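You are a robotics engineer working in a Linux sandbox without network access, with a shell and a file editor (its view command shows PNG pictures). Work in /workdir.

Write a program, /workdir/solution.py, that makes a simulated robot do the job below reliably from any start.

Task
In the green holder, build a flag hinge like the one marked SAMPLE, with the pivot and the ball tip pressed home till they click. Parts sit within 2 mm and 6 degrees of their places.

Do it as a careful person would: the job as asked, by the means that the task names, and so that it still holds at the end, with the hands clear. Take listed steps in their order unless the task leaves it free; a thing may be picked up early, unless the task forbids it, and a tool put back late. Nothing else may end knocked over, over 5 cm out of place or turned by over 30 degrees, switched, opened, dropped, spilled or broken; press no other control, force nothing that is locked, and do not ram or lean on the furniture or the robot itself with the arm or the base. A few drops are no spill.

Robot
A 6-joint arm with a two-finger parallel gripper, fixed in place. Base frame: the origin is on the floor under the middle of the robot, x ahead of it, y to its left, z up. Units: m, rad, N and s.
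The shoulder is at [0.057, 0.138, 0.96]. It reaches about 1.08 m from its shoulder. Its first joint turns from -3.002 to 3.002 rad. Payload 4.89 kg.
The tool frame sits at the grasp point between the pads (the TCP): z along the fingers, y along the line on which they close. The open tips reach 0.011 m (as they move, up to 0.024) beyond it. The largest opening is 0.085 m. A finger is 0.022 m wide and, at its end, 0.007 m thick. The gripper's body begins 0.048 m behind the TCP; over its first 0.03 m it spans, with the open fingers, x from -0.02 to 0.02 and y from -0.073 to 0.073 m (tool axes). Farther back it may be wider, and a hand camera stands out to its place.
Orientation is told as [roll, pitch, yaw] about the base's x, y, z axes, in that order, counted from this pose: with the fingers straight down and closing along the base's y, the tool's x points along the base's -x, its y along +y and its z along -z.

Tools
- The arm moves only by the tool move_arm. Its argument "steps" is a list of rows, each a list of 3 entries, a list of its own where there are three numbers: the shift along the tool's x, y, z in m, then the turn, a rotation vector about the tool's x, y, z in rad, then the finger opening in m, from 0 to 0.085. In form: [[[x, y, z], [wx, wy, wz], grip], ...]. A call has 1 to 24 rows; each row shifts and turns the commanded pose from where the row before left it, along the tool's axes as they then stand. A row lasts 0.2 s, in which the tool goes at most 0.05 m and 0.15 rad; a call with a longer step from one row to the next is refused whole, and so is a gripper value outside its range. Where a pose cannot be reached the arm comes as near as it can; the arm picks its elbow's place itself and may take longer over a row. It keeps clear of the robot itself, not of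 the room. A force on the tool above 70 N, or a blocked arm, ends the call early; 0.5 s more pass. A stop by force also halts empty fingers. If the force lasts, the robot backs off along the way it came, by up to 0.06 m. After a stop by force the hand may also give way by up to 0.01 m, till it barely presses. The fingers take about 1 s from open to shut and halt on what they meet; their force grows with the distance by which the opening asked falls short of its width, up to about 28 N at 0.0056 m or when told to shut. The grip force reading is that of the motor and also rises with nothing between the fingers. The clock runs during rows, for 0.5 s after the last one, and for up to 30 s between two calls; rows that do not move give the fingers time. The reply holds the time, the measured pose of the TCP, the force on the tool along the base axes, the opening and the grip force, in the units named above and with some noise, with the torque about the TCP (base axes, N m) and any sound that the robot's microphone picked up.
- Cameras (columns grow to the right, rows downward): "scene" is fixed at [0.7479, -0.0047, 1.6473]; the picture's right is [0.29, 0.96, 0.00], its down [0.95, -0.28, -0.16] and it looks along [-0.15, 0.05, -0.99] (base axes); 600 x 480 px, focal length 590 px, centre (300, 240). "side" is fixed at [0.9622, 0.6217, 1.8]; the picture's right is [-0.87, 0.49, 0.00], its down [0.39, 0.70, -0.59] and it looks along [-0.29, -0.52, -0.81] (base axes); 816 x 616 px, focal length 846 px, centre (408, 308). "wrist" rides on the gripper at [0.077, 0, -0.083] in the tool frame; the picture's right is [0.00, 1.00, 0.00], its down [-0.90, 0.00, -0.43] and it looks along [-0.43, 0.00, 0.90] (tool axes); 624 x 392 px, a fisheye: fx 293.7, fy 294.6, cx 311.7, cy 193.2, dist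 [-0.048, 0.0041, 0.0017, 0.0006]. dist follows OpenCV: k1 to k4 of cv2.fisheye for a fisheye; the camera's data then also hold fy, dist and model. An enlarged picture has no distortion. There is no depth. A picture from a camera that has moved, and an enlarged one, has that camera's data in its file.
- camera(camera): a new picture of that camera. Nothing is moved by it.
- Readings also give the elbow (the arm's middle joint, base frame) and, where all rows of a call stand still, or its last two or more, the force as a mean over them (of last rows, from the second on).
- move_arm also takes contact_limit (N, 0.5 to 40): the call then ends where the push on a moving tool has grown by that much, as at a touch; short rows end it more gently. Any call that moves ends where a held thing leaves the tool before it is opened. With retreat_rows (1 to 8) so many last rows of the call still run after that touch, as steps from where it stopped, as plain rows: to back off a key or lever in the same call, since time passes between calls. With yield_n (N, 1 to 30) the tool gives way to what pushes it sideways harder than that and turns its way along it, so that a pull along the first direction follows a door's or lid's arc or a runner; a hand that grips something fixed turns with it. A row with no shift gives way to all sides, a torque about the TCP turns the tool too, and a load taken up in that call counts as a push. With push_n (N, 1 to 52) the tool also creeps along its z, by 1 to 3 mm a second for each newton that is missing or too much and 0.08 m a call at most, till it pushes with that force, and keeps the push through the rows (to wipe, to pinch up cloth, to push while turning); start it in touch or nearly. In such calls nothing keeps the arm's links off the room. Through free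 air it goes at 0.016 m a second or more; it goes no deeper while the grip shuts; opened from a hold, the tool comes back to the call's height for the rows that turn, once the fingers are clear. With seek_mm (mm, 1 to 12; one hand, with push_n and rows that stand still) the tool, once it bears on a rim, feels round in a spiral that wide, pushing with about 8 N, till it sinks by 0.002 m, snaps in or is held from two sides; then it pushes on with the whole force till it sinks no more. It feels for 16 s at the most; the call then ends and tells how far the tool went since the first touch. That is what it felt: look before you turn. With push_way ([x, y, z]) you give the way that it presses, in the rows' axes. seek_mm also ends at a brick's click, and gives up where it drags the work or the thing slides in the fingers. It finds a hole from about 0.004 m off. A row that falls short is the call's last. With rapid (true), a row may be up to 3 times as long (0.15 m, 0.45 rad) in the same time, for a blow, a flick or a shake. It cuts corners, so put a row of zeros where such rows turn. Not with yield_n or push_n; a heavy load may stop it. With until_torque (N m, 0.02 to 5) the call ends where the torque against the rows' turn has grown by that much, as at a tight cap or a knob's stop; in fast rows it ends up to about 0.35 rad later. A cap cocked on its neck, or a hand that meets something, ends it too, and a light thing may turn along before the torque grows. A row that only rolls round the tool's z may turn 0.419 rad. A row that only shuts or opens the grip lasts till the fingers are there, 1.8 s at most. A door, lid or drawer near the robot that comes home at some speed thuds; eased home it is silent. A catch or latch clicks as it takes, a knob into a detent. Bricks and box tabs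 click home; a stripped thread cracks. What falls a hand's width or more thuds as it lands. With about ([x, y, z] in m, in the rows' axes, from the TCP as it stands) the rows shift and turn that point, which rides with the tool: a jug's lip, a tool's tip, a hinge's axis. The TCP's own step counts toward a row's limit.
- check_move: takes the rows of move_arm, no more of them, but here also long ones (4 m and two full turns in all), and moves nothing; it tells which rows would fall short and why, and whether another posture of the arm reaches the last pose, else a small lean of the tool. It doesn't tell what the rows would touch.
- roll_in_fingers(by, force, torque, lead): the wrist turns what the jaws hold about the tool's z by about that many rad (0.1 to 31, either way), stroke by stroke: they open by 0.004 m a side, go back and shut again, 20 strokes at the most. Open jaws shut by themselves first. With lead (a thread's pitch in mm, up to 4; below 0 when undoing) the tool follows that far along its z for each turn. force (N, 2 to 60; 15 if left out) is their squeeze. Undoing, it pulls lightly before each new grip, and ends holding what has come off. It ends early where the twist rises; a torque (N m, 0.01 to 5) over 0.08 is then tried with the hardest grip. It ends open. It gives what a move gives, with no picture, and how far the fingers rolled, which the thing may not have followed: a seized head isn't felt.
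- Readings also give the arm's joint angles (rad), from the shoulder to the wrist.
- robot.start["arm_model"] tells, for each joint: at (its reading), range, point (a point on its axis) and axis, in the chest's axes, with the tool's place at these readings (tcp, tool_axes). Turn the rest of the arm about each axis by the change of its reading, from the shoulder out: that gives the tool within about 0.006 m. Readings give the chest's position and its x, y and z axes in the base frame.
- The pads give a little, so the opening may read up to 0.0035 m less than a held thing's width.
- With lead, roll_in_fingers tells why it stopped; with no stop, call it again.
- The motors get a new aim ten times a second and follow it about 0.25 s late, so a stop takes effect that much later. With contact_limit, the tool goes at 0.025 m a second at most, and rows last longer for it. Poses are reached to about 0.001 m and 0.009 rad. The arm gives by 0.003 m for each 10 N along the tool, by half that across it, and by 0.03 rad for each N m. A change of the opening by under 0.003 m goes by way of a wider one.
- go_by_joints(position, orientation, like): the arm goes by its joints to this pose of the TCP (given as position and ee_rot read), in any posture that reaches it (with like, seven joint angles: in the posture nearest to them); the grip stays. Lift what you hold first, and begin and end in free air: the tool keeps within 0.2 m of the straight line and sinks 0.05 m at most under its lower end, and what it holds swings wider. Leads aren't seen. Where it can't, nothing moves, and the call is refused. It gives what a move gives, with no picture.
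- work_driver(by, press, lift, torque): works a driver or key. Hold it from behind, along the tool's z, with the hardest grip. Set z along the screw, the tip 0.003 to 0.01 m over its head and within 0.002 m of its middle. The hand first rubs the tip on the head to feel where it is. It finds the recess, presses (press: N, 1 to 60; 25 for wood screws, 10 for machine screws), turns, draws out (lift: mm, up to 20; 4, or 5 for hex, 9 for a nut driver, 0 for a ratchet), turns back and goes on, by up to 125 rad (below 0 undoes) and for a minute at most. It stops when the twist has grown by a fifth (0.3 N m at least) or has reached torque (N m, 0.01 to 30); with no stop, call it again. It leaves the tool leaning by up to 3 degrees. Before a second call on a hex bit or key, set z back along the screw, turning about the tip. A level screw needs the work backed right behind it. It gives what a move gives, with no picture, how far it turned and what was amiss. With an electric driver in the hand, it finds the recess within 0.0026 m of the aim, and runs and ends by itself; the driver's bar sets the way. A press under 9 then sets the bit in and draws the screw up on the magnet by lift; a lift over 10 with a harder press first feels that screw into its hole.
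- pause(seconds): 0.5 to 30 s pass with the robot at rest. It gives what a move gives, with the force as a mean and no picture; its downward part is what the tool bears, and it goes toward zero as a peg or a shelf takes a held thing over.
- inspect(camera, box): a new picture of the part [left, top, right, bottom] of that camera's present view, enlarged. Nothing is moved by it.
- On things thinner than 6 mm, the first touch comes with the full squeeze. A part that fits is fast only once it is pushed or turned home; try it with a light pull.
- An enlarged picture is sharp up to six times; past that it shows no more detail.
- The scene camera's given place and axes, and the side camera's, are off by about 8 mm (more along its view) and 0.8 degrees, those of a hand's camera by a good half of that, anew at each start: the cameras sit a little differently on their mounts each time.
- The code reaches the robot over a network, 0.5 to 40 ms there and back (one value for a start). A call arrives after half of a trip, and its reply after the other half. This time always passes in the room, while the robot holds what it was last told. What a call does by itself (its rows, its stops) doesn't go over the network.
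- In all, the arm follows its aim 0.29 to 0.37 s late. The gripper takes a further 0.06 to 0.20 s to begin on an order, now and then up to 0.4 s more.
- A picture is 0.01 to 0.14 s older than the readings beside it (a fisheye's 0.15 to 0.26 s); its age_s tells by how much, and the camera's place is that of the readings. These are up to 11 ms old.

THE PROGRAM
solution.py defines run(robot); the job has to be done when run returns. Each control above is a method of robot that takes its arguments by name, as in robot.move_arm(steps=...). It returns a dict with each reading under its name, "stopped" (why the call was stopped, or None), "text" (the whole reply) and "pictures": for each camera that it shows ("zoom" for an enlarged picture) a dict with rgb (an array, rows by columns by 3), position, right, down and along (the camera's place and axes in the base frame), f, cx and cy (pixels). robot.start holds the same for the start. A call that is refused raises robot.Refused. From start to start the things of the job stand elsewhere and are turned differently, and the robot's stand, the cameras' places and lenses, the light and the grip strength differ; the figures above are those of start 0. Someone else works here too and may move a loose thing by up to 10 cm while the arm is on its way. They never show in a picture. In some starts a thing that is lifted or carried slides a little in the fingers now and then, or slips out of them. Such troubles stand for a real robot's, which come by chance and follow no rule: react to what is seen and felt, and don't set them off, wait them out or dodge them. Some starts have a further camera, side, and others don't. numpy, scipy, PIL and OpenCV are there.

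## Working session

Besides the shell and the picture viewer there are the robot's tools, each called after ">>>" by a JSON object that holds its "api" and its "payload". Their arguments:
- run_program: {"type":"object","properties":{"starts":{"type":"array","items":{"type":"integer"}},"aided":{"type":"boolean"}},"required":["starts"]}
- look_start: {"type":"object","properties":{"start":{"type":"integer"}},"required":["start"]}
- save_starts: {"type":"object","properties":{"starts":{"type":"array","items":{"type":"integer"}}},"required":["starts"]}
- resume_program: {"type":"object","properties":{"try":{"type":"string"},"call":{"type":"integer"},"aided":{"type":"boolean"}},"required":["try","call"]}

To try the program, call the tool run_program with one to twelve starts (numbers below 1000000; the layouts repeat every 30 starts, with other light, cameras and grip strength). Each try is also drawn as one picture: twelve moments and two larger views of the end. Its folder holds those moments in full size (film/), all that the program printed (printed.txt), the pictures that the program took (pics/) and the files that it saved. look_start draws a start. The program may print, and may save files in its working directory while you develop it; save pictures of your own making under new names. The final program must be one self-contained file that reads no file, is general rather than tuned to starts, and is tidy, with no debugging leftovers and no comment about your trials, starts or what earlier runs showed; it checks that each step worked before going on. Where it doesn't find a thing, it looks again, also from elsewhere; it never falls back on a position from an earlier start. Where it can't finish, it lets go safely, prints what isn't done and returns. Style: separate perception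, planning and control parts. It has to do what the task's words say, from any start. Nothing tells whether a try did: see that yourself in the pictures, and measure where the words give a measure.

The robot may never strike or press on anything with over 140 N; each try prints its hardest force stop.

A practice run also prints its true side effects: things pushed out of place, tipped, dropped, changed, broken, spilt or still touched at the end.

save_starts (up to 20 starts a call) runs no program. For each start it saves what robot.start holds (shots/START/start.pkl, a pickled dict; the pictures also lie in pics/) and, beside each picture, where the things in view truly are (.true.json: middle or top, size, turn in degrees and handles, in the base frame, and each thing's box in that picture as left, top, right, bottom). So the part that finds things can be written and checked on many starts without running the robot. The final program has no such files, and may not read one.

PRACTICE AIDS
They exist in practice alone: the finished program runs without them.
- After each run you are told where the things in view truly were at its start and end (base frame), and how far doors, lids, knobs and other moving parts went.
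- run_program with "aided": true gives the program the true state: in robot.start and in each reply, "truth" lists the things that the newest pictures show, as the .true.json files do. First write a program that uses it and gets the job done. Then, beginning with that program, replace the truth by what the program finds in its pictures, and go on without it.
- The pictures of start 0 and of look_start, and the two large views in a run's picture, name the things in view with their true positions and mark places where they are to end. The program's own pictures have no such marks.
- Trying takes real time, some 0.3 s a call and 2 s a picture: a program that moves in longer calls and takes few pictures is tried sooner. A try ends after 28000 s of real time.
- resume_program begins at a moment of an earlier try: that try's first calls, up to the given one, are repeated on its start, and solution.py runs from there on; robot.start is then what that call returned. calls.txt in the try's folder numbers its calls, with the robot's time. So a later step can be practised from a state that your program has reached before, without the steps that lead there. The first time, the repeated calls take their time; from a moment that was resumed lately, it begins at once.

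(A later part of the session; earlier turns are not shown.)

```bash
cd /workdir/dev; cat s03_find.py
```

```text
# ======================================================================================
# Perception: searching the bench
# ======================================================================================

CELL = 2 * MM
REACH = 1.03            # how far from the robot a part can be taken from the bench


class Layers:
    """The level edges that several views show, laid onto level planes round a point.

    An edge gathers the votes of all views only on the plane at its true height. The edges that
    earlier views show too are left out.
    """

    def __init__(self, views, centre, half, earlier=()):
        self.height = centre[2]
        self.corner = centre[:2] - half
        self.size = np.round(2 * np.asarray(half) / CELL * np.ones(2)).astype(int)
        self.plans = [self._plan(view) for view in views]
        self.earlier = [self._plan(view) for view in earlier]
        self.layers = {}

    def _plan(self, view):
        """The view's edge maps as if all that it shows lay on the lowest plane."""
        square = np.array([[0, 0], [200, 0], [200, 200], [0, 200]], np.float32)
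        foot = view.eye[:3, 3] + view.eye[:3, 2] * (self.height - view.eye[2, 3]) / view.eye[2, 2]
        start = foot[:2] - 0.4
        places = np.column_stack([foot[:2] + (square - 100) * MM, [self.height] * 4])
        warp = cv2.getPerspectiveTransform(square + 300, view.project(places).astype(np.float32))
        smooth = cv2.GaussianBlur(view.rgb, (0, 0), max(0.01, 0.4 * (view.scale(foot) * MM - 1)))
        flags = cv2.WARP_INVERSE_MAP | cv2.INTER_LINEAR
        picture = cv2.warpPerspective(smooth, warp, (800, 800), flags=flags, borderMode=cv2.BORDER_REPLICATE)
        grid = np.stack([*np.meshgrid(*(start[:, None] + (np.arange(100) * 8 + 3.5) * MM)),
                         np.full((100, 100), self.height)], -1).reshape(-1, 3)
        valid = view.inside(view.project(grid), 6) & view.unhidden(grid, ())
        valid = np.kron(valid.reshape(100, 100), np.ones((8, 8), np.uint8))
        maps = edge_maps(picture, 3.5, valid > 0) * valid
        return view.eye[:3, 3], start, np.dstack([*maps, valid])

    def layer(self, step):
        """Votes by edge direction on the plane so many cells above the lowest."""
        if step not in self.layers:
            votes = self._votes(self.plans, step)
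            if self.earlier:
                votes -= 0.8 * np.clip(self._votes(self.earlier, step), 0, np.maximum(votes, 0))
            votes = np.moveaxis(votes / 2, 2, 0).astype(np.int8)
            self.layers[step] = np.pad(votes, ((0, 0), (64, 64), (64, 64)))
        return self.layers[step]

    def _votes(self, plans, step):
        total = np.zeros((*self.size[::-1], BINS + 1), np.float32)
        for eye, start, plan in plans:
            spread = (eye[2] - self.height) / (eye[2] - self.height - step * CELL)
            offset = (eye[:2] + spread * (self.corner - eye[:2]) - start) / MM
            warp = np.column_stack([np.eye(2) * spread * CELL / MM, offset])
            total += cv2.warpAffine(plan, warp, tuple(self.size), flags=cv2.WARP_INVERSE_MAP)
        votes = total[..., :BINS] - 0.6 * total[..., :BINS].mean(axis=2, keepdims=True)
        return votes / (total[..., BINS:] + 0.3)

    def scores(self, body):
        """For each cell, the best score and yaw of the body when it is moved there and turned."""
        eye = carry(inverse(body.pose), body.middle + 0.5 * EZ)
        points, tangents = body.shape.outline(eye)
        keep = (np.abs(tangents @ body.pose[2, :3]) < 0.45) & ~body.shape.hides(points, eye, 1.1 * MM)
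        pick = np.flatnonzero(keep)[np.linspace(0, keep.sum() - 1, 70).astype(int)]
        points, tangents = carry(body.pose, points[pick]), tangents[pick] @ body.pose[:3, :3].T
        layers = [self.layer(round(z / CELL)) for z in points[:, 2]]
        is_round = body.shape in ROUND and tilt(body.pose) < 0.1
        count = 1 if is_round else int(2 * np.pi * np.hypot(*points.T[:2]).max() / (4.5 * MM))
        best, yaws = np.zeros(self.size[::-1], np.int16), np.zeros(self.size[::-1], np.float32)
        width, depth = self.size
        for yaw in np.arange(count) * 2 * np.pi / count:
            cells = np.round(points @ turn(yaw * EZ).T[:, :2] / CELL).astype(int) + 64
            bins = direction_bin(tangents @ turn((yaw + np.pi / 2) * EZ).T)
            total = np.zeros_like(best)
            for layer, k, (x, y) in zip(layers, bins, cells):
                total += layer[k, y:y + depth, x:x + width]
            if is_lying_pivot(body):    # a long straight edge looks like it too, but runs on
                x, y, _ = turn(yaw * EZ) @ body.pose[:3, 2] * PIVOT_LENGTH * MM / CELL
                total -= np.max([ndimage.shift(total, (k * y, k * x), order=0) for k in (-1, 1)], axis=0)
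            yaws[total > best] = yaw
            np.maximum(best, total, out=best)
        return best / np.float32(127 * len(points)), yaws

    def guesses(self, shape, count, others=()):
        """The likeliest places of a shape that the other things leave free: standing, and lying."""
        found = []
        for lying in (False, True):
            stances = [body for body in resting(shape) if (abs(body.pose[2, 2]) < 0.7) == lying]
            if stances:
                found += first_free(self._peaks(stances), count, others)
        return found

    def poses(self, shape, count, others):
        """The likeliest poses of a part that may lie or lean in any way."""
        return first_free(self.best_places(resting(shape) + leaning(shape)), count, others)

    def best_places(self, stances):
        """Each stance at its best place, the likeliest first."""
        found = []
        for stance in stances:
            scores, yaws = self.scores(stance)
            found.append(self._placed(stance, scores, yaws, *np.unravel_index(scores.argmax(), scores.shape)))
        return sorted(found, key=lambda body: -body.quality)

    def _peaks(self, stances):
        scores, yaws = (np.array(part) for part in zip(*map(self.scores, stances)))
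        top = scores.max(axis=0)
        peaks = np.argwhere((top == ndimage.maximum_filter(top, 7)) & (top > 0.1))
        for y, x in sorted(peaks, key=lambda cell: -top[tuple(cell)])[:80]:
            k = scores[:, y, x].argmax()
            yield self._placed(stances[k], scores[k], yaws[k], y, x)

    def _placed(self, stance, scores, yaws, y, x):
        place = pose(turn(yaws[y, x] * EZ), [*(self.corner + np.array([x, y]) * CELL), self.height])
        return Body(stance.shape, place @ stance.pose, scores[y, x])


def is_lying_pivot(body):
    return body.shape is PIVOT and abs(body.pose[2, 2]) < 0.3


def first_free(guesses, count, others):
    """The first few guesses that are clear of the other things and, if parts, within reach."""
    free = (guess for guess in guesses if not overlaps(guess, others, 4 * MM)
            and (guess.shape not in PARTS or np.hypot(*guess.middle[:2]) < REACH))
    return list(itertools.islice(free, count))


def rested(shape, rotation, lift=0.0):
    """The shape so turned, with its middle over the origin and its lowest point at z = lift."""
    body = Body(shape, pose(rotation))
    return Body(shape, pose(rotation, [*-body.middle[:2], lift - body.skin()[:, 2].min()]))


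def resting(shape):
    """The ways in which a shape may rest on the bench or on a board, apart from its yaw."""
    upright, over = np.eye(3), turn(np.pi * EX)
    lying = [turn(side * np.pi / 2 * EX) for side in (1, -1)]
    if shape is SHORT:
        flat = [upright, over] + [turn(0.167 * EY) @ r for r in lying]
        slanted = [turn(pitch * EY) for pitch in (-0.3, -0.16, 0.16, 0.3)]
    elif shape is LONG:
        flat = [turn(0.058 * EY), turn(0.103 * EY) @ lying[0]]
        slanted = [turn(pitch * EY) for pitch in (-0.17, -0.06, 0.17, 0.28)]
    elif shape in ROUND:
        flat = [upright] + {PIVOT: lying[:1], TIP: [turn(1.66 * EX)], RACE: lying[:1], WASHER: []}[shape]
        slanted = []
    else:
        return [rested(shape, upright)]
    return ([rested(shape, r, lift) for r in flat for lift in (0, BOARD_TOP * MM)]
            + [rested(shape, r) for r in slanted])


def leaning(shape):
    """A part in stances of all kinds, with its lowest point on the bench or on a board."""
    stances = []
    for polar in np.arange(0.25, 3.0 if shape in (SHORT, PIVOT, TIP) else 1.7, 0.25):
        count = round(22 * np.sin(polar)) if shape in WINGS else 1
        for spin in np.arange(count) * 2 * np.pi / count:
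            stances += [rested(shape, turn(polar * EX) @ turn(spin * EZ), lift) for lift in (0, 8 * MM)]
    return stances


def propped_pivots(views, layers, others):
    """The likeliest poses of a pivot that leans steeply on something: its head first, then its slant."""
    places = layers.best_places([rested(PIVOT, np.eye(3), lift * MM) for lift in range(-16, 28, 2)])
    heads = [best_shift(views, Body(PIVOT_HEAD, place.pose), lattice([4 * MM] * 3, MM)) for place in places]
    upright = Body(PIVOT, surest(fit(views, head, Doubt(3 * MM, 0.2)) for head in heads).pose)
    slanted = [best_shift(views, upright.turned(slant, SHAFT * MM * EZ), np.zeros((1, 3)), others)
               for slant in lattice((0.24, 0.24, 0), 0.04)]
    return sorted(slanted, key=lambda body: -body.evidence)[:3]


def has_colour(views, body, others):
    """Whether the body's upper side shows the colour of its material."""
    skin = body.skin()
    top = skin[skin[:, 2] > skin[:, 2].max() - 3 * MM] if body.shape in RINGS else skin[::5]
    top = top + 0.25 * (body.middle - top) * [1, 1, 0]
    colours = np.concatenate([view.colours(top, others) for view in views])
    if len(colours) < 4:
        return False
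    red, green, blue = np.median(colours + 5, axis=0)
    if body.shape is HOLDER:
        return green > 1.1 * max(red, np.sqrt(red * blue))
    if body.shape in RINGS:     # brass is yellow, but the paler the more it shines
        return (min(red, green) / blue > min(1.22, 210 / green)) == (body.shape is WASHER)
    return True


def overlaps(body, others, depth=2.5 * MM):
    """Whether the body shares its place with one of the others."""
    skin = body.skin()
    inner = np.concatenate([skin, (skin + body.middle) / 2])
    for other in others:
        apart = np.linalg.norm(other.middle - body.middle)
        if body.shape in ROUND and other.shape in ROUND and apart < 14 * MM:
            return True
        socket = body.shape is PIVOT and other.shape is PARTS_BOARD and tilt(body.pose) < 0.2
        near = apart < other.radius + body.radius
        if near and not socket and np.mean(other.distance(inner) < -depth) > 0.06:
            return True
    return False


def best(bodies):
    return max(bodies, key=lambda body: body.evidence)


def right_way_round(views, body, others):
    """Settles which end is which, for the shapes whose ends look alike or nearly so."""
    flip = np.pi * (EZ if body.shape is PEG_BOARD else EX)
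    other = rated(views, body.turned(flip, body.shape.bounds[0]), others)
    if body.shape in (SHORT, PIVOT, PEG_BOARD):
        return best([body, other])
    return other if body.shape in (LONG, *RINGS) and body.pose[2, 2] < 0 else body


def is_flat(body):
    """Whether the body is a board or a small round part that seems to stand level."""
    return body.shape not in PARTS or (body.shape in SMALL and tilt(body.pose) < 0.15)


def refit(views, guess, others, **options):
    """Fits a body near a guess. What seems to stand level is taken to do so."""
    flat = is_flat(guess)
    if flat:
        rotation = frame(EZ, guess.pose[:3, 0])
        guess = Body(guess.shape, pose(rotation, guess.middle - rotation @ guess.shape.bounds[0]))
    doubt = Doubt((5 * MM, 5 * MM, 3 * MM), (0.004, 0.004, 0.1) if flat else 0.1)
    return fit(views, guess, doubt, others, **options)


def rival_quality(views, earlier, body, others):
    """How well the body fits where it should not: in earlier views and, if a rod, past its ends."""
    lengths = (-PIVOT_LENGTH, PIVOT_LENGTH) if is_lying_pivot(body) else ()
    past = [Body(PIVOT, body.pose @ pose(None, length * MM * EZ)) for length in lengths]
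    return surest([rated(earlier, body, others), *(rated(views, rod, others) for rod in past)]).quality


def borne_out(views, guesses, others, enough, earlier=()):
    """The guesses that the views, unlike any earlier ones, bear out well enough once fitted."""
    found = []
    for guess in guesses:
        seen = [view for view in views if view.inside(view.project(guess.middle), -20)]
        if seen and not overlaps(guess, others, 4 * MM):
            body = refit(seen, guess, others, reaches=(4, 3, 2, 1.5))
            if guess.shape is PIVOT:    # from so far off, its highlight may draw the outline away
                body = surest([body, refit(seen, guess, others)])
            if (body.quality > max(enough, rival_quality(seen, earlier, body, others) + 0.22)
                    and not overlaps(body, others) and has_colour(seen, body, others)):
                found.append(right_way_round(seen, body, others))
    return found


def surest(bodies):
    return max(bodies, key=lambda body: body.quality, default=None)


def places_on(views, board, shape, others):
    """Where the parts board may hold a part of a shape."""
    seats = RING_PEGS if shape in RINGS else [PIVOT_SOCKET] if shape is PIVOT else []
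    places = [Body(shape, board.pose @ pose(None, np.array(seat) * MM)) for seat in seats]
    if shape is TIP:
        middle = Body(TIP, board.pose @ pose(None, BOARD_TOP * MM * EZ))
        shifts = lattice((0.066, 0.046, 0), 2 * MM, board.pose[:3, :3])
        for shift in shifts[np.argsort(-shift_scores(views, middle, shifts)[0])[:400]]:
            place = Body(TIP, shifted(middle.pose, shift))
            if len(places) < 5 and not overlaps(place, [*others, *places]):
                places.append(place)
    return places


SWINGS = [side * angle for angle in (0.08, 0.16, 0.25, 0.36, 0.5, 0.7) for side in (-1, 1)]


def twists(body, angles=(-0.14, -0.07, 0.07, 0.14)):
    """The body as it is and, if it is a wing, turned about its knuckle by each of the angles."""
    return [body] + [body.turned(angle * EZ, np.zeros(3)) for angle in angles if body.shape in WINGS]


def lookalikes(body):
    """Poses in which most of a wing's or the pivot's outline stays where it is."""
    if body.shape is PIVOT:
        return [Body(PIVOT, body.pose @ pose(None, slide * MM * EZ)) for slide in np.arange(-20, 20, 0.8)]
    return twists(body, np.arange(-0.8, 0.8, 0.025))


def best_fit(views, guesses, shifts, refine, others=(), count=3):
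    """The best of the guesses once they are shifted onto the edges and refined.

    A pose that looks much the same is taken instead if the views clearly speak for it. For that
    they have to show a wing's leaf there, as a leaf may well blend in with what is behind it.
    """
    def refined(options, shifts, count):
        slid = [best_shift(views, option, shifts, others) for option in options]
        return best(map(refine, sorted(slid, key=lambda body: -body.evidence)[:count]))

    seen = refined(guesses, shifts, count)
    if seen.shape in (*WINGS, PIVOT):
        other = refined(lookalikes(seen), np.zeros((1, 3)), 2)
        shown = other.quality * other.visible - seen.quality * seen.visible
        if other.evidence > seen.evidence + 8 and (shown > 15 or seen.shape is PIVOT):
            return other
    return seen


def find_again(views, body, others):
    """The body as the views show it close to where it was; None if it is not there."""
    shifts = lattice((6 * MM, 6 * MM, 0), MM)
    seen = best_fit(views, twists(body), shifts, lambda guess: refit(views, guess, others), others)
    if seen.quality < 0.45 or (seen.quality < 0.85 and not has_colour(views, seen, others)):
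        return None
    return right_way_round(views, seen, others) if body.shape in (SHORT, PIVOT) else seen


def pivot_support(view, pivot):
    """How well a view bears out the pivot's lower end, its lowest stretch, its top, and all of it."""
    match = Matches(view, pivot, 0.5 * MM)
    support, z = match.support(), match.points[:, 2] / MM
    return [support[zone].sum() / max(zone.sum(), 1) for zone in (z < 1.3, z < 10, z > SHAFT - 5, z > -1)]


def blended(views):
    """One view of what stays in place in several: the hand and what it holds, but not what is behind."""
    view = views[0]
    rgb = np.median([other.rgb for other in views], axis=0).astype(np.uint8)
    picture = dict(rgb=rgb, f=view.f, cx=view.centre[0] + 0.5, cy=view.centre[1] + 0.5)
    return View(picture, view.tool, view.opening, view.mount)


def find_held(view, held):
    """A part between the pads, in the tool frame, which may have slid or swung since last seen."""
    axes, expected = view.tool[:3, :3], held.within(view.tool)
    pads = carry(inverse(held.pose), (finger_reach(view.opening) - 6 * MM) * EZ)

    def slide(body):
        return carry(body.pose, pads) - carry(expected.pose, pads)

    def swung(angles):
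        return [body for angle in angles for body in twists(expected.turned(angle * held.pose[1, :3], pads))]

    def near(guess, swing=0.05):
        doubt = Doubt((0.8 * MM, 0.5 * MM, 4 * MM), (0.03, swing, 0.05), axes, pads)
        return fit([view], guess, doubt, guess=Body(held.shape, shifted(guess.pose, -slide(guess))))

    def far(guess):
        return fit([view], guess, Doubt((3 * MM, 0.5 * MM, 3 * MM), 0.07, axes, pads))

    def anywhere():
        shifts = lattice((0.024, 0, 0.024), 1.2 * MM, axes)
        return best_fit([view], swung((0, *SWINGS)), shifts, far, count=5)

    def merit(pivot):
        moved = 60 * np.linalg.norm(slide(pivot)) + angle_between(pivot.pose[:3, 2], expected.pose[:3, 2])
        return sum(pivot_support(view, pivot)) - min(moved, 0.8)

    if held.shape is PIVOT:     # its sides look much the same however it has swung, so its ends decide
        shifts, guesses = lattice((0, MM, 0.02), MM, axes), swung(np.arange(-12, 13) * 0.02)
        seen = max([anywhere(), *(near(best_shift([view], g, shifts), 0.01) for g in guesses)], key=merit)
    else:
        seen = best_fit([view], [expected], lattice((2 * MM, MM, 8 * MM), MM, axes), near)
        if seen.quality < 0.72:
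            other = anywhere()
            slid = np.linalg.norm(slide(other) - slide(seen))
            margin = min(0.08 + 10 * slid, 0.25)    # the longer the slide, the plainer it has to be
            seen = other if other.evidence > seen.evidence + margin * seen.visible else seen
    return seen.within(inverse(view.tool)) if seen.quality > 0.45 else None


def find_over(views, seat, others):
    """A part at its seat in the hinge or caught anywhere above it; None if it is not there."""
    def upright(guess):
        return fit(views, guess, Doubt((1.5 * MM, 1.5 * MM, 3 * MM), (0.02, 0.02, 0.1)), others)

    def askew(guess):
        return fit(views, guess, Doubt(3 * MM, 0.1), others)

    seen = best_fit(views, twists(seat), lattice((MM, MM, 0.04), MM) + 0.032 * EZ, upright, others)
    if seen.quality < 0.65:
        tilted = [seat.turned(angle * level(2 * np.pi * k / count), np.zeros(3))
                  for angle, count in ((0.08, 4), (0.16, 8), (0.25, 12), (0.36, 16)) for k in range(count)]
        shifts = lattice((5 * MM, 5 * MM, 0.03), 1.5 * MM) + 0.03 * EZ
        other = best_fit(views, tilted, shifts, askew, others, 5)
        seen = other if other.quality > seen.quality + 0.12 else seen
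    there = seen.quality > 0.55 and seen.at[2] > seat.at[2] - 1.7 * MM and has_colour(views, seen, others)
    return seen if there else None


def is_over(part, seat, height):
    """Whether a part stands upright on the axis of its seat, less than a height above it."""
    off = part.at - seat.at
    return np.hypot(*off[:2]) < 2 * MM and off[2] < height and tilt(part.pose) < 0.1


def is_threaded(part, holder):
    """Whether a part sits on the pivot's shaft. If lifted, it may jam and take the whole hinge along."""
    off = part.at - holder.at
    return (part.shape in (*RINGS, LONG) and np.hypot(*off[:2]) < 4 * MM
            and off[2] < (BORE_FLOOR + SHAFT - 2) * MM)


class Eyes:
    """Takes enlarged pictures with the wrist camera."""

    def __init__(self, robot, arm):
        self.arm, self.mount = arm, Mount()
        self.lens = robot.start["pictures"]["wrist"]

    def look(self, point, radius):
        """A view of a ball round a point, from where the arm stands."""
        ray = carry(inverse(self.arm.tool @ self.mount.pose), point)
        angle, size = angle_between(ray, EZ), np.array(self.lens["rgb"].shape[1::-1])
        bent = angle * np.polyval([*self.lens["dist"][::-1], 1], angle ** 2)
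        middle = np.array([self.lens["cx"], self.lens["cy"]]) + self.lens["f"] * bent * unit(ray[:2])
        half = np.clip(self.lens["f"] * np.arctan(radius / np.linalg.norm(ray)), 52, 150)
        middle = np.clip(middle, half, size - half)
        box = [int(edge) for edge in (*(middle - half), *(middle + half))]
        picture = self.arm.call("inspect", camera="wrist", box=box)["pictures"]["zoom"]
        rotation = frame(picture["along"], picture["right"]) @ NOMINAL_MOUNT[:3, :3].T
        return View(picture, pose(rotation, self.arm.tool[:3, 3]), self.arm.opening, self.mount)
```

```bash
cd /workdir/dev; cat s04_plan.py
```

```text
# ======================================================================================
# Planning: what the arm reaches, what the hand keeps clear of, grasps and paths
# ======================================================================================

SHOULDER = np.array([0.06, 0.0, 0.96])
UPPER_ARM, FOREARM, SIDE_STEP, WRIST_LINK, TOOL_LENGTH = 0.425, 0.392, 0.134, 0.1, 0.242
JOINT_RADIUS = 0.068    # of a ball round each of the wrist's joints
ROLL_LIMIT = 2.95
CARRY_HEIGHT = 0.055    # a part that is carried so high clears the wings wherever they stand
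LEANS = (0, -0.15, 0.15, -0.3, 0.3, -0.45, 0.45)    # of the hand, where it cannot be upright
FINGERS_DOWN = np.diag([-1.0, 1.0, -1.0])


class Posture:
    """The arm, elbow up, with its TCP at a point and its fingers along a direction."""

    def __init__(self, point, direction):
        self.point, self.direction = point, direction
        wrist = point - TOOL_LENGTH * direction - SHOULDER
        swing = heading(wrist) - np.arcsin(SIDE_STEP / max(np.hypot(*wrist[:2]), SIDE_STEP))
        out, side = level(swing), level(swing + np.pi / 2)
        self.link = unit(np.cross(direction, side))
        forearm_end = wrist - WRIST_LINK * self.link - SIDE_STEP * side
        span = np.linalg.norm(forearm_end)
        self.slack = UPPER_ARM + FOREARM - span
        self.joints = SHOULDER + np.array([wrist, wrist - WRIST_LINK * self.link, forearm_end])
        bend = np.arccos(np.clip((span ** 2 + FOREARM ** 2 - UPPER_ARM ** 2) / (2 * span * FOREARM), -1, 1))
        forearm_pitch = np.arctan2(forearm_end @ out, forearm_end[2]) + bend
        wrist_bend = forearm_pitch - np.arctan2(-self.link[2], self.link @ out)
        self.sideways = direction @ side
        toward_forearm = 0.78 if wrist_bend > 0.6 else 0.5      # any more, and the hand would meet it
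        self.reachable = (self.slack > 0.008 and span > 0.3 and -1.0 < wrist_bend < 3.3
                          and -toward_forearm < self.sideways < 0.92)

    def roll_of(self, tool):
        """The last joint's angle for a tool pose."""
        return float(np.arctan2(np.cross(-self.link, tool[:3, 0]) @ self.direction, -self.link @ tool[:3, 0]))

    def tool_at(self, roll):
        return pose(frame(self.direction, -self.link) @ turn(roll * EZ), self.point)


def posture(tool):
    return Posture(tool[:3, 3], tool[:3, 2])


def roll(tool):
    return posture(tool).roll_of(tool)


def reachable(tool):
    return posture(tool).reachable and abs(roll(tool)) < ROLL_LIMIT


def drawn_in(tool):
    """The tool pose, shifted toward the robot as far as the reach calls for."""
    inward = -unit(tool[:3, 3] * [1, 1, 0])
    poses = [shifted(tool, step * 0.01 * inward) for step in range(24)]
    return next(filter(reachable, poses), tool)


def aimed(point, yaw, lean=0.0):
    """The tool at a point, fingers down, turned by yaw and then leant about its closing line."""
    return pose(turn(yaw * EZ) @ FINGERS_DOWN @ turn(lean * EY), point)


def sweep(start, end, stride=0.04, swing=0.13):
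    """Poses on a straight way from start to end that keeps the last joint within its range."""
    rolls = roll(start), roll(end)
    angle = abs(rolls[1] - rolls[0]) + angle_between(start[:3, 2], end[:3, 2])
    count = max(1, int(np.ceil(max(gap(start, end)[0] / stride, angle / swing))))
    while True:
        poses = [start]
        for share in np.arange(1, count + 1) / count:
            direction, point = ((1 - share) * start[:3, 2:] + share * end[:3, 2:]).T
            poses.append(Posture(point, unit(direction)).tool_at(np.dot(rolls, [1 - share, share])))
        if count > 200 or max(gap(a, b)[1] for a, b in itertools.pairwise(poses)) <= swing:
            return poses[1:]
        count += 1 + count // 5


class Room:
    """The bench top and the things on it, as far as they are in the way."""

    def __init__(self, height, bodies):
        self.height = height
        self.points = np.concatenate([np.zeros((0, 3)), *(body.skin() for body in bodies)])

    def clearance(self, body, above=-np.inf):
        """How far a body is from the things, counting only their parts above a height."""
        near = np.linalg.norm(self.points - body.middle, axis=1) < body.radius + 0.03
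        near &= self.points[:, 2] > above
        return float(body.distance(self.points[near]).min(initial=0.03))

    def top(self, point, radius=0.018, below=np.inf):
        """The height of what stands close round a point."""
        near = (np.linalg.norm((self.points - point)[:, :2], axis=1) < radius) & (self.points[:, 2] < below)
        return float(self.points[near, 2].max(initial=self.height))

    def floor(self, point):
        """The height of the bench, or of a board, under a point."""
        return self.top(point, 5 * MM, self.height + (BOARD_TOP + 4) * MM)

    def is_clear(self, body, margin):
        return body.skin()[:, 2].min() > self.height + margin and self.clearance(body) > margin

    def admits(self, tool, opening, margin, held=None):
        """Whether the arm reaches the pose with the hand, the wrist and what is held all clear."""
        if not reachable(tool):
            return False
        joints = posture(tool).joints
        if joints[:, 2].min() < self.height + JOINT_RADIUS + 0.02:
            return False
        if np.linalg.norm(self.points[:, None] - joints, axis=2).min(initial=1) < JOINT_RADIUS + 0.01:
            return False
        return all(self.is_clear(body, margin) for body in carried(tool, opening, held))


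def carried(tool, opening, held):
    """The hand at a tool pose, and what it holds."""
    return [hand(tool, opening)] + ([held.within(tool)] if held else [])


def lowest(tool, opening, held=None):
    """The height of the lowest point of the hand and of what it holds."""
    return min(body.skin()[:, 2].min() for body in carried(tool, opening, held))


def way_over(room, start, end, opening, held, height):
    """Legs (lists of poses) from start up to a height above the bench, across, and down to end."""
    def corners(tool):
        rise = max(room.height + height - lowest(tool, opening, held), 0)
        high = shifted(tool, rise * EZ)
        while rise > 0 and not reachable(shifted(tool, rise * EZ)):
            rise -= 0.01
        return [tool, shifted(tool, max(rise, 0) * EZ), drawn_in(high)]

    legs = itertools.pairwise(corners(start) + corners(end)[::-1])
    return [sweep(a, b) for a, b in legs if max(gap(a, b)) > 1e-4]


def way_along(room, start, end, opening, held):
    """Legs from start to end that lift a part no higher than the things on its way call for."""
    def needed(tool):
        least = room.height + CARRY_HEIGHT - lowest(tool, opening, held)
        for rise in least + np.arange(16) * 0.01:
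            if room.admits(shifted(tool, rise * EZ), opening, 0.02, held):
                return rise
        return least

    line = [start, *sweep(start, end, 0.025)]
    heights = np.array([tool[2, 3] + needed(tool) for tool in line])
    heights[[0, -1]] = np.maximum(heights[[0, -1]], (start[2, 3], end[2, 3]))
    rows = np.arange(len(line))
    ramps = (heights - 0.028 * np.abs(rows[:, None] - rows)).max(axis=1)
    line = [shifted(tool, (z - tool[2, 3]) * EZ) for tool, z in zip(line, ramps)]
    return [sweep(start, line[0], 0.02), line[1:], sweep(line[-1], end, 0.02)]


def plan_way(room, start, end, opening, held=None):
    """The legs of a free way from start to end."""
    @functools.cache
    def way(height):
        if height is None:
            return way_along(room, start, end, opening, held)
        return way_over(room, start, end, opening, held, height)

    heights = [0] * (gap(start, end)[0] < 0.12) + [None] * bool(held) + [0.13, 0.2, 0.27]
    for margin, height in itertools.product((0.015, 0.004), heights):
        rows = itertools.pairwise([start, *itertools.chain(*way(height))])
        if all(room.admits(p, opening, min(margin, 0.3 * min(gap(p, start)[0], gap(p, end)[0])), held)
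               for a, b in rows for p in sweep(a, b, 0.015) if gap(p, start)[0] > 0.01):
            return way(height)
    raise NoWay("no free way for the arm")


def viewpoint(target, yaw, lean, distance, aside=0.0):
    """The tool pose from which the camera sees a target above the fingers, aside of the middle."""
    tool = aimed(target, yaw, lean)
    return shifted(tool, -tool[:3, :3] @ carry(NOMINAL_MOUNT, distance * unit([aside, -0.08, 1])))


def plan_view(room, target, yaw, distance, lean=0.0, aside=0.0, floor=0.0):
    """A free viewpoint as near to the wished one as can be, with the hand floor above the bench."""
    options = itertools.product(LEANS, (0, 0.4, -0.4, 0.8, -0.8), (0, 0.04, 0.08))
    for more_lean, more_yaw, farther in sorted(options, key=lambda o: 2 * abs(o[0]) + abs(o[1]) + 8 * o[2]):
        tool = viewpoint(target, yaw + more_yaw, lean + more_lean, distance + farther, aside)
        if (posture(tool).slack > 0.025 and lowest(tool, WIDEST) > room.height + floor
                and room.admits(tool, WIDEST, 0.015)):
            return tool
    raise NoWay("no free place to look from")


# How far above a standing part's lower end the finger tips come, mm.
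PINCH_HEIGHT = {SHORT: 22, LONG: 20, PIVOT: 66, WASHER: -5, RACE: -3.5, TIP: 2.5}
# How far from a lying part's lower end the lowest corner of the pads comes, mm.
CORNER_HEIGHT = {SHORT: 41, LONG: 41, PIVOT: 68, WASHER: 2, RACE: 6, TIP: 11}
# How far over its place a carried part is looked at. The pivot's end has to show clear of the knuckle.
HOVER = {shape: 0.046 if shape is PIVOT else 0.032 for shape in PARTS}

# Where the finger tips take the long wing's leaf to turn it, in the wing's frame, mm.
LEAF_GRIP = np.array([60, 0, 30])


class Grasp:
    """The tool's pose in a part's frame, the part's width there, and what it costs to use.

    In a snug grasp the fingers, opened no more than they must, go on until they touch.
    In a rough one the part may turn as the fingers shut on it.
    """

    def __init__(self, tool, width, cost, snug=False, rough=False):
        self.tool, self.width, self.cost, self.snug, self.rough = tool, width, cost, snug, rough
        self.opening = width + (5 if snug else 12) * MM


def thickness(shape):
    return (10 if shape is PIVOT else 20) * MM


def stands(part):
    return tilt(part.pose) < 0.6


def pinches(room, part, leans=LEANS):
    """Grasps across a standing part's axis that keep the finger tips above what it stands on."""
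    width, wish = thickness(part.shape), PINCH_HEIGHT[part.shape] * MM
    depth = max(wish, room.floor(part.at) + MM - part.at[2])
    if part.shape in WINGS:
        yaws = [(side + off, 0.5 * abs(off)) for side in (0, np.pi) for off in (0, -0.25, 0.25, -0.45, 0.45)]
    else:
        yaws = [(yaw, 0.0) for yaw in np.arange(24) * np.pi / 12]
    for (yaw, cost), lean in itertools.product(yaws, leans):
        low_side = -np.sign(lean) * PAD * MM
        rotation = aimed((0, 0, 0), yaw, lean)[:3, :3]
        aside = abs(lean) * low_side
        rise = abs(np.sin(lean)) * abs(low_side - aside)
        tool = pose(rotation, (depth + rise) * EZ - rotation @ [aside, 0, finger_reach(width)])
        yield Grasp(tool, width, cost + 2 * abs(lean), snug=depth > wish + 2 * MM)


def laying_pinches(room, part):
    """Slanted grasps on a wing that stands on its head, with which the hand can lay it down."""
    righted = part.turned(np.pi * EX, part.shape.bounds[0])
    for grasp in pinches(room, righted, (-0.78, 0.78, -0.55, 0.55)):
        yield Grasp(inverse(part.pose) @ righted.pose @ grasp.tool, grasp.width, grasp.cost, rough=True)


def side_pinches(room, part, leans, heights):
    """Grasps across a lying part's axis, with the hand leant toward the end that belongs on top.

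    The fingers go as far past the axis as the bench, the boards and the part's own leaf allow.
    """
    width = thickness(part.shape)
    rolls = np.arange(-16, 17) * 0.05 if part.shape in WINGS else (0, -0.2, 0.2, -0.45, 0.45)
    for roll_, lean, height, side in itertools.product(rolls, leans, np.array(heights) * MM, (1, -1)):
        out = level(heading(part.pose[2, :3]) + roll_)
        rotation = frame(-np.cos(lean) * out - np.sin(lean) * EZ, side * EZ)
        corner = rotation @ [side * np.sign(lean) * PAD * MM, 0, finger_reach(width)]
        for depth in np.array([9, 7, 5.5, 4.5, 4, 3.5, 3, 2.5, 2]) * MM:
            tool = pose(rotation, height * EZ - depth * out - corner)
            grasp = Grasp(tool, width, 8 * MM / depth, snug=True)
            shut, opened = hand(tool, width + 2 * MM), hand(part.pose @ tool, grasp.opening)
            if part.shape.distance(shut.skin()).min() > 0 and room.is_clear(opened, 0):
                yield grasp
                break


def raising_grasps(room, part):
    """Grasps on a lying part that leave the hand above the bench once the part is stood up."""
    leans = (0.25, 0.35, 0.45) if part.shape in WINGS else (0.6, 0.72, 0.84)
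    return list(side_pinches(room, part, leans, [CORNER_HEIGHT[part.shape]]))


def clasps(part):
    """Grasps on the two ends of a lying wing's knuckle."""
    for roll_, side in itertools.product((0, -0.3, 0.3), (1, -1)):
        out = level(heading(part.pose[2, :3]) + roll_)
        rotation = frame(-out, side * np.cross(out, EZ))
        tool = pose(rotation, KNUCKLE / 2 * MM * EZ + (finger_reach(KNUCKLE * MM) - 5 * MM) * out)
        yield Grasp(tool, KNUCKLE * MM, abs(roll_))


def grabs(room, part):
    """Rough grasps from above across whatever comes between the fingers, for a part in any pose.

    It is best if the pads meet the part right opposite each other, well up from their tips,
    and close to its middle.
    """
    skin, back = part.skin(), inverse(part.pose)
    heights = room.floor(part.middle) + np.array([1, 11.5, 20, 28, 38, 50]) * MM
    heights = heights[heights < skin[:, 2].max() - 1.5 * MM]
    for yaw, lean, z in itertools.product(np.arange(24) * np.pi / 12, (0, -0.25, 0.25, -0.5, 0.5), heights):
        axes = aimed((0, 0, 0), yaw, lean)[:3, :3]
        points = (skin - part.middle) @ axes
        for x in np.arange(points[:, 0].min() + 5 * MM, points[:, 0].max() - 4 * MM, 4 * MM):
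            tips = (z + abs(np.sin(lean)) * PAD * MM - part.middle[2] - x * axes[2, 0]) / axes[2, 2]
            inside = points[(np.abs(points[:, 0] - x) < PAD * MM) & (points[:, 2] < tips)]
            width = np.ptp(inside[:, 1]) if len(inside) > 5 else 0
            if not 3 * MM < width < WIDEST - 12 * MM:
                continue
            left = inside[inside[:, 1] < inside[:, 1].min() + 0.7 * MM]
            right = inside[inside[:, 1] > inside[:, 1].max() - 0.7 * MM]
            skew = np.linalg.norm((left[:, None] - right)[..., ::2], axis=2).min() / width
            bite = tips - max(left[:, 2].min(), right[:, 2].min())
            at = part.middle + axes @ [x, inside[:, 1].min() + width / 2, tips - finger_reach(width)]
            lever = np.hypot(*(at - part.middle)[:2])
            cost = 4 * skew + 2 * max(0, 1 - bite / (4 * MM)) + 40 * lever + abs(lean)
            yield Grasp(back @ pose(axes, at), width, cost, snug=True, rough=True)


def standoff(part, grasp, clear):
    """The grasp's tool pose, drawn back until the hand is clear above the part."""
    tool = part.pose @ grasp.tool
    back = (part.skin()[:, 2].max() + clear - lowest(tool, grasp.opening)) / -tool[2, 2]
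    while back > 0 and not reachable(shifted(tool, -back * tool[:3, 2])):
        back -= 0.01
    return shifted(tool, -back * tool[:3, 2])


def poised(point, opening):
    """The tool pose with the finger tips at a point, as upright as the reach allows."""
    tools = [aimed(point, heading(point), -0.03 * step) @ pose(None, -finger_reach(opening) * EZ)
             for step in range(8)]
    return next(filter(reachable, tools), tools[0])


def ease(room, tool, opening, back, above):
    """The cost of coming to a tool pose from one that is shifted by back; infinite if it cannot be."""
    way = [shifted(tool, share * back) for share in (0, 0.3, 0.6, 1)]
    if not all(room.admits(p, opening, 0) for p in way):
        return np.inf
    clearance = min(room.clearance(hand(p, opening), above) for p in way)
    return (1.2 * max(0, 1 - clearance / (7 * MM)) + 0.6 * max(0, 1 - posture(way[-1]).slack / 0.04)
            + 0.3 * max(0, abs(roll(tool)) - 2.4) + max(0, abs(posture(tool).sideways) - 0.6))


class Place:
    """Poses, each with a cost, at which a part may be set down, and the height where it enters."""

    def __init__(self, poses, entry):
        self.poses, self.entry = poses, entry


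def seat_of(holder, shape, height):
    return Body(shape, holder.pose @ pose(turn(np.pi * EZ * (shape is LONG)), height * MM * EZ))


def place_in_hinge(seat, floor):
    """The place of a part whose seat lies over the holder's floor at the given height."""
    yaws = [0] if seat.shape in WINGS else np.arange(24) * np.pi / 12
    entry = {SHORT: HOLDER_WALL, PIVOT: KNUCKLE}.get(seat.shape, BORE_FLOOR + PIVOT_LENGTH)
    return Place([(0.0, seat.pose @ pose(turn(yaw * EZ))) for yaw in yaws], floor + entry * MM)


def place_on_bench(room, holder, shape, rotations, near, anyhow=False):
    """Free spots on the bench between the holder and the robot, for a part turned in one of some ways.

    Unless it may lie anyhow, a lying part is to lie so that it is easy to stand up from there.
    """
    def is_handy(tool, opening):
        arm = posture(tool)
        return (arm.reachable and arm.slack > 0.04 and abs(arm.sideways) < 0.65 and abs(roll(tool)) < 2.7
                and room.clearance(hand(tool, opening)) > 0.01)

    stances = [rested(shape, rotation) for rotation in rotations]
    along, inward = holder.pose[:3, 0], -holder.pose[:3, 1] * np.sign(holder.pose[:3, 1] @ holder.at)
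    spots, poses = [], []
    for x, y in itertools.product(np.arange(-8, 10) * 0.04, (0.02, 0.06, 0.1, 0.14)):
        at = np.array([*(holder.at + x * along + y * inward)[:2], room.height])
        free = np.linalg.norm((room.points - at)[:, :2], axis=1).min() - stances[0].radius
        if free > 0.012:
            spots.append((15 * max(0, 0.05 - free) + 2 * np.linalg.norm((at - near)[:2]), at))
    spots = sorted(spots, key=lambda spot: spot[0])[:14]
    for stance in stances:
        raising = [] if anyhow or stands(stance) else raising_grasps(Room(0.0, []), stance)
        raising = [grasp for grasp in raising if grasp.tool[2, 0] > 0][::2]     # with the camera on top
        for (cost, at), yaw in itertools.product(spots, np.arange(24) * np.pi / 12):
            target = pose(turn(yaw * EZ), at) @ stance.pose
            if not raising or any(is_handy(target @ grasp.tool, grasp.opening) for grasp in raising):
                poses.append((cost, target))
    return Place(poses, room.height)


def letting_go(held, target, opening):
    """The tool pose at which a part is let go. It slides the last bit if the fingers stick out."""
    tool, foot = target @ inverse(held.pose), Body(held.shape, target).skin()[:, 2].min()
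    return shifted(tool, max(0, foot + 1.5 * MM - lowest(tool, opening)) * EZ)


def cheapest(options, more_cost, enough):
    """The (cost, item) with the lowest sum of its given cost and a further, dearly computed one.

    The search ends early when enough items have proved possible.
    """
    found = [(np.inf, None)]
    for cost, item in sorted(options, key=lambda option: option[0]):
        if cost >= found[0][0] or len(found) > enough:
            break
        cost += more_cost(item)
        if np.isfinite(cost):
            found = sorted([*found, (cost, item)], key=lambda option: option[0])
    return found[0]


def plan_placing(room, held, opening, place, near):
    """The cheapest (cost, pose of the part) for setting the held part down at a place."""
    def lowering(target):
        rise = place.entry - Body(held.shape, target).skin()[:, 2].min() + HOVER[held.shape]
        return ease(room, letting_go(held, target, opening), opening, rise * EZ, room.height + 0.012)

    options = [(cost + 0.08 * abs(roll(tool) - roll(near)), target) for cost, target in place.poses
               for tool in [target @ inverse(held.pose)] if reachable(tool)]
    return cheapest(options, lowering, 5)


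def plan_grasp(room, part, grasps, place, start):
    """The cheapest grasp with which the part can be both picked up and set down at a place."""
    def handling(grasp):
        tool = part.pose @ grasp.tool
        cost = ease(room, tool, grasp.opening, -0.06 * tool[:3, 2], part.skin()[:, 2].min() + MM)
        if np.isfinite(cost):
            held = Body(part.shape, inverse(grasp.tool))
            cost += plan_placing(room, held, grasp.width + 12 * MM, place, tool)[0]
        return cost

    options = [(grasp.cost + 0.08 * abs(roll(tool) - roll(start)), grasp) for grasp in grasps
               for tool in [part.pose @ grasp.tool]
               if reachable(tool) and reachable(shifted(tool, 0.05 * EZ))]
    return cheapest(options, handling, 12)[1]


def plan_handling(room, holder, part, goal, start):
    """A grasp and a place for a part: the goal if that can be, else a spot from which it can."""
    def on_bench(rotations, anyhow=False):
        return place_on_bench(room, holder, part.shape, rotations, part.middle, anyhow)

    def options():
        if stands(part):
            yield list(pinches(room, part)), goal
            yield list(pinches(room, part)), on_bench([np.eye(3)])
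        elif part.shape is SHORT and tilt(part.pose) > np.pi - 0.6:
            yield list(laying_pinches(room, part)), on_bench([turn(-np.pi / 2 * EY)], anyhow=True)
        else:
            grasps = raising_grasps(room, part)
            yield grasps, on_bench([np.eye(3)]) if part.shape in WINGS else goal
            length = part.shape.skin[:, 2].max() / MM
            grasps += side_pinches(room, part, (0, -0.3, 0.3), length * np.array([0.5, 0.3, 0.7]))
            grasps += clasps(part) if part.shape in WINGS else []
            lying = [body.pose[:3, :3] for body in resting(part.shape) if abs(body.pose[2, 2]) < 0.3][::2]
            yield grasps, on_bench(lying or [np.eye(3)])
        yield list(grabs(room, part)), on_bench([part.pose[:3, :3]], anyhow=True)

    for grasps, place in options():
        grasp = plan_grasp(room, part, grasps, place, start)
        if grasp:
            return grasp, place
    raise NoWay(f"there is no way to take hold of the {part.shape.name}")
```

```bash
cd /workdir/dev; cat s05_arm.py; cat /tmp/c3.py; cat /tmp/h.py
```

```text
# ======================================================================================
# Control: the arm and the gripper
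# ======================================================================================

CREEP = 0.45 * MM       # how far a pushing tool goes through free air, for each row and newton
SCATTER = 0.45 * MM     # how far from its aim the tool comes to rest
GIVE = 0.3 * MM         # how far the arm gives for each newton along the tool
TOUCH = 5               # a force on the tool that neither a part's weight nor noise explains, N


class Arm:
    """Moves the tool by poses in the base frame, and keeps the newest readings.

    Rows count from the pose that the motors were last told, the aim, and every move ends a
    little off it by chance. So the aim is tracked apart from the measured pose of the tool.
    """

    def __init__(self, robot):
        self.robot = robot
        self.heard = ""
        self._read(robot.start)
        self.aim, self.aim_variance = self.tool, SCATTER ** 2
        self.order = min(self.opening, WIDEST)      # the opening that the fingers are told

    def _read(self, reply):
        rotation = Rotation.from_euler("xyz", reply["ee_rot"]).as_matrix() @ FINGERS_DOWN
        self.tool = pose(rotation, reply["position"])
        self.opening = reply["gripper_width"]
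        self.force = np.array(reply.get("mean force", reply["force"]))
        short = [f"out of reach in {why}" for key, why in reply.items() if key.startswith("out of reach")]
        self.stopped = reply["stopped"] or "".join(short)

    def call(self, control, **arguments):
        """Calls one of the robot's controls, and notes what was heard meanwhile."""
        try:
            reply = getattr(self.robot, control)(**arguments)
        except self.robot.Refused as refusal:
            raise Trouble(f"the robot refused a call: {refusal}") from refusal
        self.heard += str(reply.get("heard") or "")
        return reply

    def _track_aim(self, told, pushed):
        """Updates the aim after a call that was to end at the pose told."""
        distance, angle = gap(self.aim, told)
        miss = self.tool[:3, 3] - told[:3, 3]
        twist = gap(self.tool, told)[1]
        share = 1 if twist > 0.025 else 0.3 if angle > 0.004 else 0
        rotation = between(told, self.tool, share)[:3, :3]
        if self.stopped or pushed:
            self.aim, self.aim_variance = pose(rotation, self.tool[:3, 3] - GIVE * self.force), (2 * MM) ** 2
            return
        surprise = max(0, np.linalg.norm(miss) - 1.5 * MM)
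        variance = self.aim_variance + (0.2 * MM + 0.006 * distance) ** 2 + surprise ** 2
        share = variance / (variance + SCATTER ** 2) if distance > MM else 0
        self.aim, self.aim_variance = pose(rotation, told[:3, 3] + share * miss), (1 - share) * variance

    def follow(self, poses, rest=0, **options):
        """Runs through the poses, a row each, then stands for some rows. False if stopped."""
        poses = [self.aim, *poses]
        poses += poses[-1:] * rest
        steps = [inverse(a) @ b for a, b in itertools.pairwise(poses)]
        rows = [[s[:3, 3].tolist(), turn_vector(s[:3, :3]).tolist(), self.order] for s in steps]
        for first in range(0, len(rows), 24):
            self._read(self.call("move_arm", steps=rows[first:first + 24], **options))
            if self.stopped or first + 24 >= len(rows):
                self._track_aim(poses[min(first + 24, len(rows))], "push_n" in options)
                return not self.stopped

    def travel(self, legs):
        """Runs through legs in free air, with a row of rest at each corner."""
        if not self.follow([p for leg in legs for p in leg + leg[-1:]], rest=2):
            raise Trouble(f"the arm was stopped on its way: {self.stopped}")

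    def move(self, goal, stride=0.04):
        self.travel([sweep(self.aim, goal, stride)])

    def shift(self, by, stride=0.02):
        self.move(shifted(self.aim, by), stride)

    def rise(self, by):
        """Goes up by a height, and toward the robot as far as the reach calls for."""
        if by > 0:
            self.move(drawn_in(shifted(self.aim, by * EZ)), 0.02)

    @property
    def holds_something(self):
        return self.order == 0 and self.opening > 1.5 * MM

    def align(self, point, goal, tolerance):
        """Steps up and down until a point in the tool frame stands plumb over the goal."""
        for attempt in range(16):
            if np.linalg.norm(self.force) > TOUCH:
                raise Trouble("the hand touches something where it should be free")
            if np.linalg.norm((goal - carry(self.tool, point))[:2]) < tolerance * (1 + attempt / 12):
                break
            expected = self.aim[:3, 3] + self.tool[:3, :3] @ point
            self.shift(goal - expected + (1 - attempt % 2) * 2 * MM * EZ)

    def push(self, way, force, rows):
        """Creeps along a direction, which keeps the tool's place sideways, and pushes with a force."""
        if not self.follow([], rest=rows, push_n=force, push_way=(way @ self.aim[:3, :3]).tolist()):
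            raise Trouble(f"the arm was stopped while pushing: {self.stopped}")

    def creep(self, way, length, force):
        """Creeps on by a length or until it gets no further; returns what is left of the length."""
        end, left, before = self.tool[:3, 3] @ way + length, length, np.inf
        while left > 0.7 * MM and before - left > 0.4 * MM:
            gentle = force if left > 6 * MM else min(force, 2.5)
            self.push(way, gentle, int(np.clip((left - 2 * MM) / (CREEP * gentle), 2, 20)))
            before, left = left, end - self.tool[:3, 3] @ way
        return left

    @property
    def clicks(self):
        """How many snap joints have been heard to take, less those heard to come apart."""
        return self.heard.count("snap") + self.heard.count("click") - self.heard.count("pop")

    def grip(self, opening):
        self.order = float(np.clip(opening, 0, WIDEST))
        self.follow([], rest=4)
exec(open('/tmp/c1.py').read().split("print([l[:130]")[0])
first=[V[i] for i in range(8,13)]; H=0.75; ims=[]
for idx,h in (((61,62,63),'pivot [1007.6, 187.6, 765.0] ax [-0.758, -0.652, 0.0] yaw -49.3'),((58,59,60),'pivot [877.8, 139.4, 760.0] ax [0.0, 0.0, 1.0] yaw 0.0')):
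    hint=parse(h); views=[V[i] for i in idx]
    centre, half = np.array([*hint.middle[:2], H]), hint.radius + 0.035
    L=Layers(views,centre,half,first); t=time.time(); gs=propped_pivots(views,L,things); print(time.time()-t); R=[]
    for g in L.best_places([rested(PIVOT, np.eye(3), lift * MM) for lift in range(-16, 28, 2)])[:5]: print('   ',show(g))
    for g in gs:
        b=surest([refit(views,g,things,reaches=(4,3,2,1.5)),refit(views,g,things)]); R.append(b)
        print(show(g),'->',show(b),'rival %.2f'%rival_quality(views,first,b,things),overlaps(b,things))
    b=surest(R); f=find_again(views,b,things); print(f and show(f))
    ims+=[draw(v,[b],others=things) for v in views]
sheet(ims,3,scale=0.7)
exec(open('/workdir/dev/lib.py').read())
def cases():
    for run,i,n,z,mp,p in pickle.load(open('/tmp/held.pkl','rb')):
        m=Mount(); m.pose=mp
        yield run,i,n,View(dict(z,rgb=cv2.imdecode(z['jpg'],1)),z['tool'],z['w'],m),Body(PIVOT,p)
def parts(v,b):
    m=Matches(v,b,0.5*MM); close=np.abs(m.offsets)<max(1.2,0.3*MM*m.scale); s=np.minimum((m.weights*close).max(axis=1,initial=0)*2.5,1); z=m.points[:,2]/MM
    return [(round(float(s[k].mean()),2) if k.any() else None,int(k.sum())) for k in (z<1.3,(z>1.3)&(z<10),z>90,z>-1)]
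```

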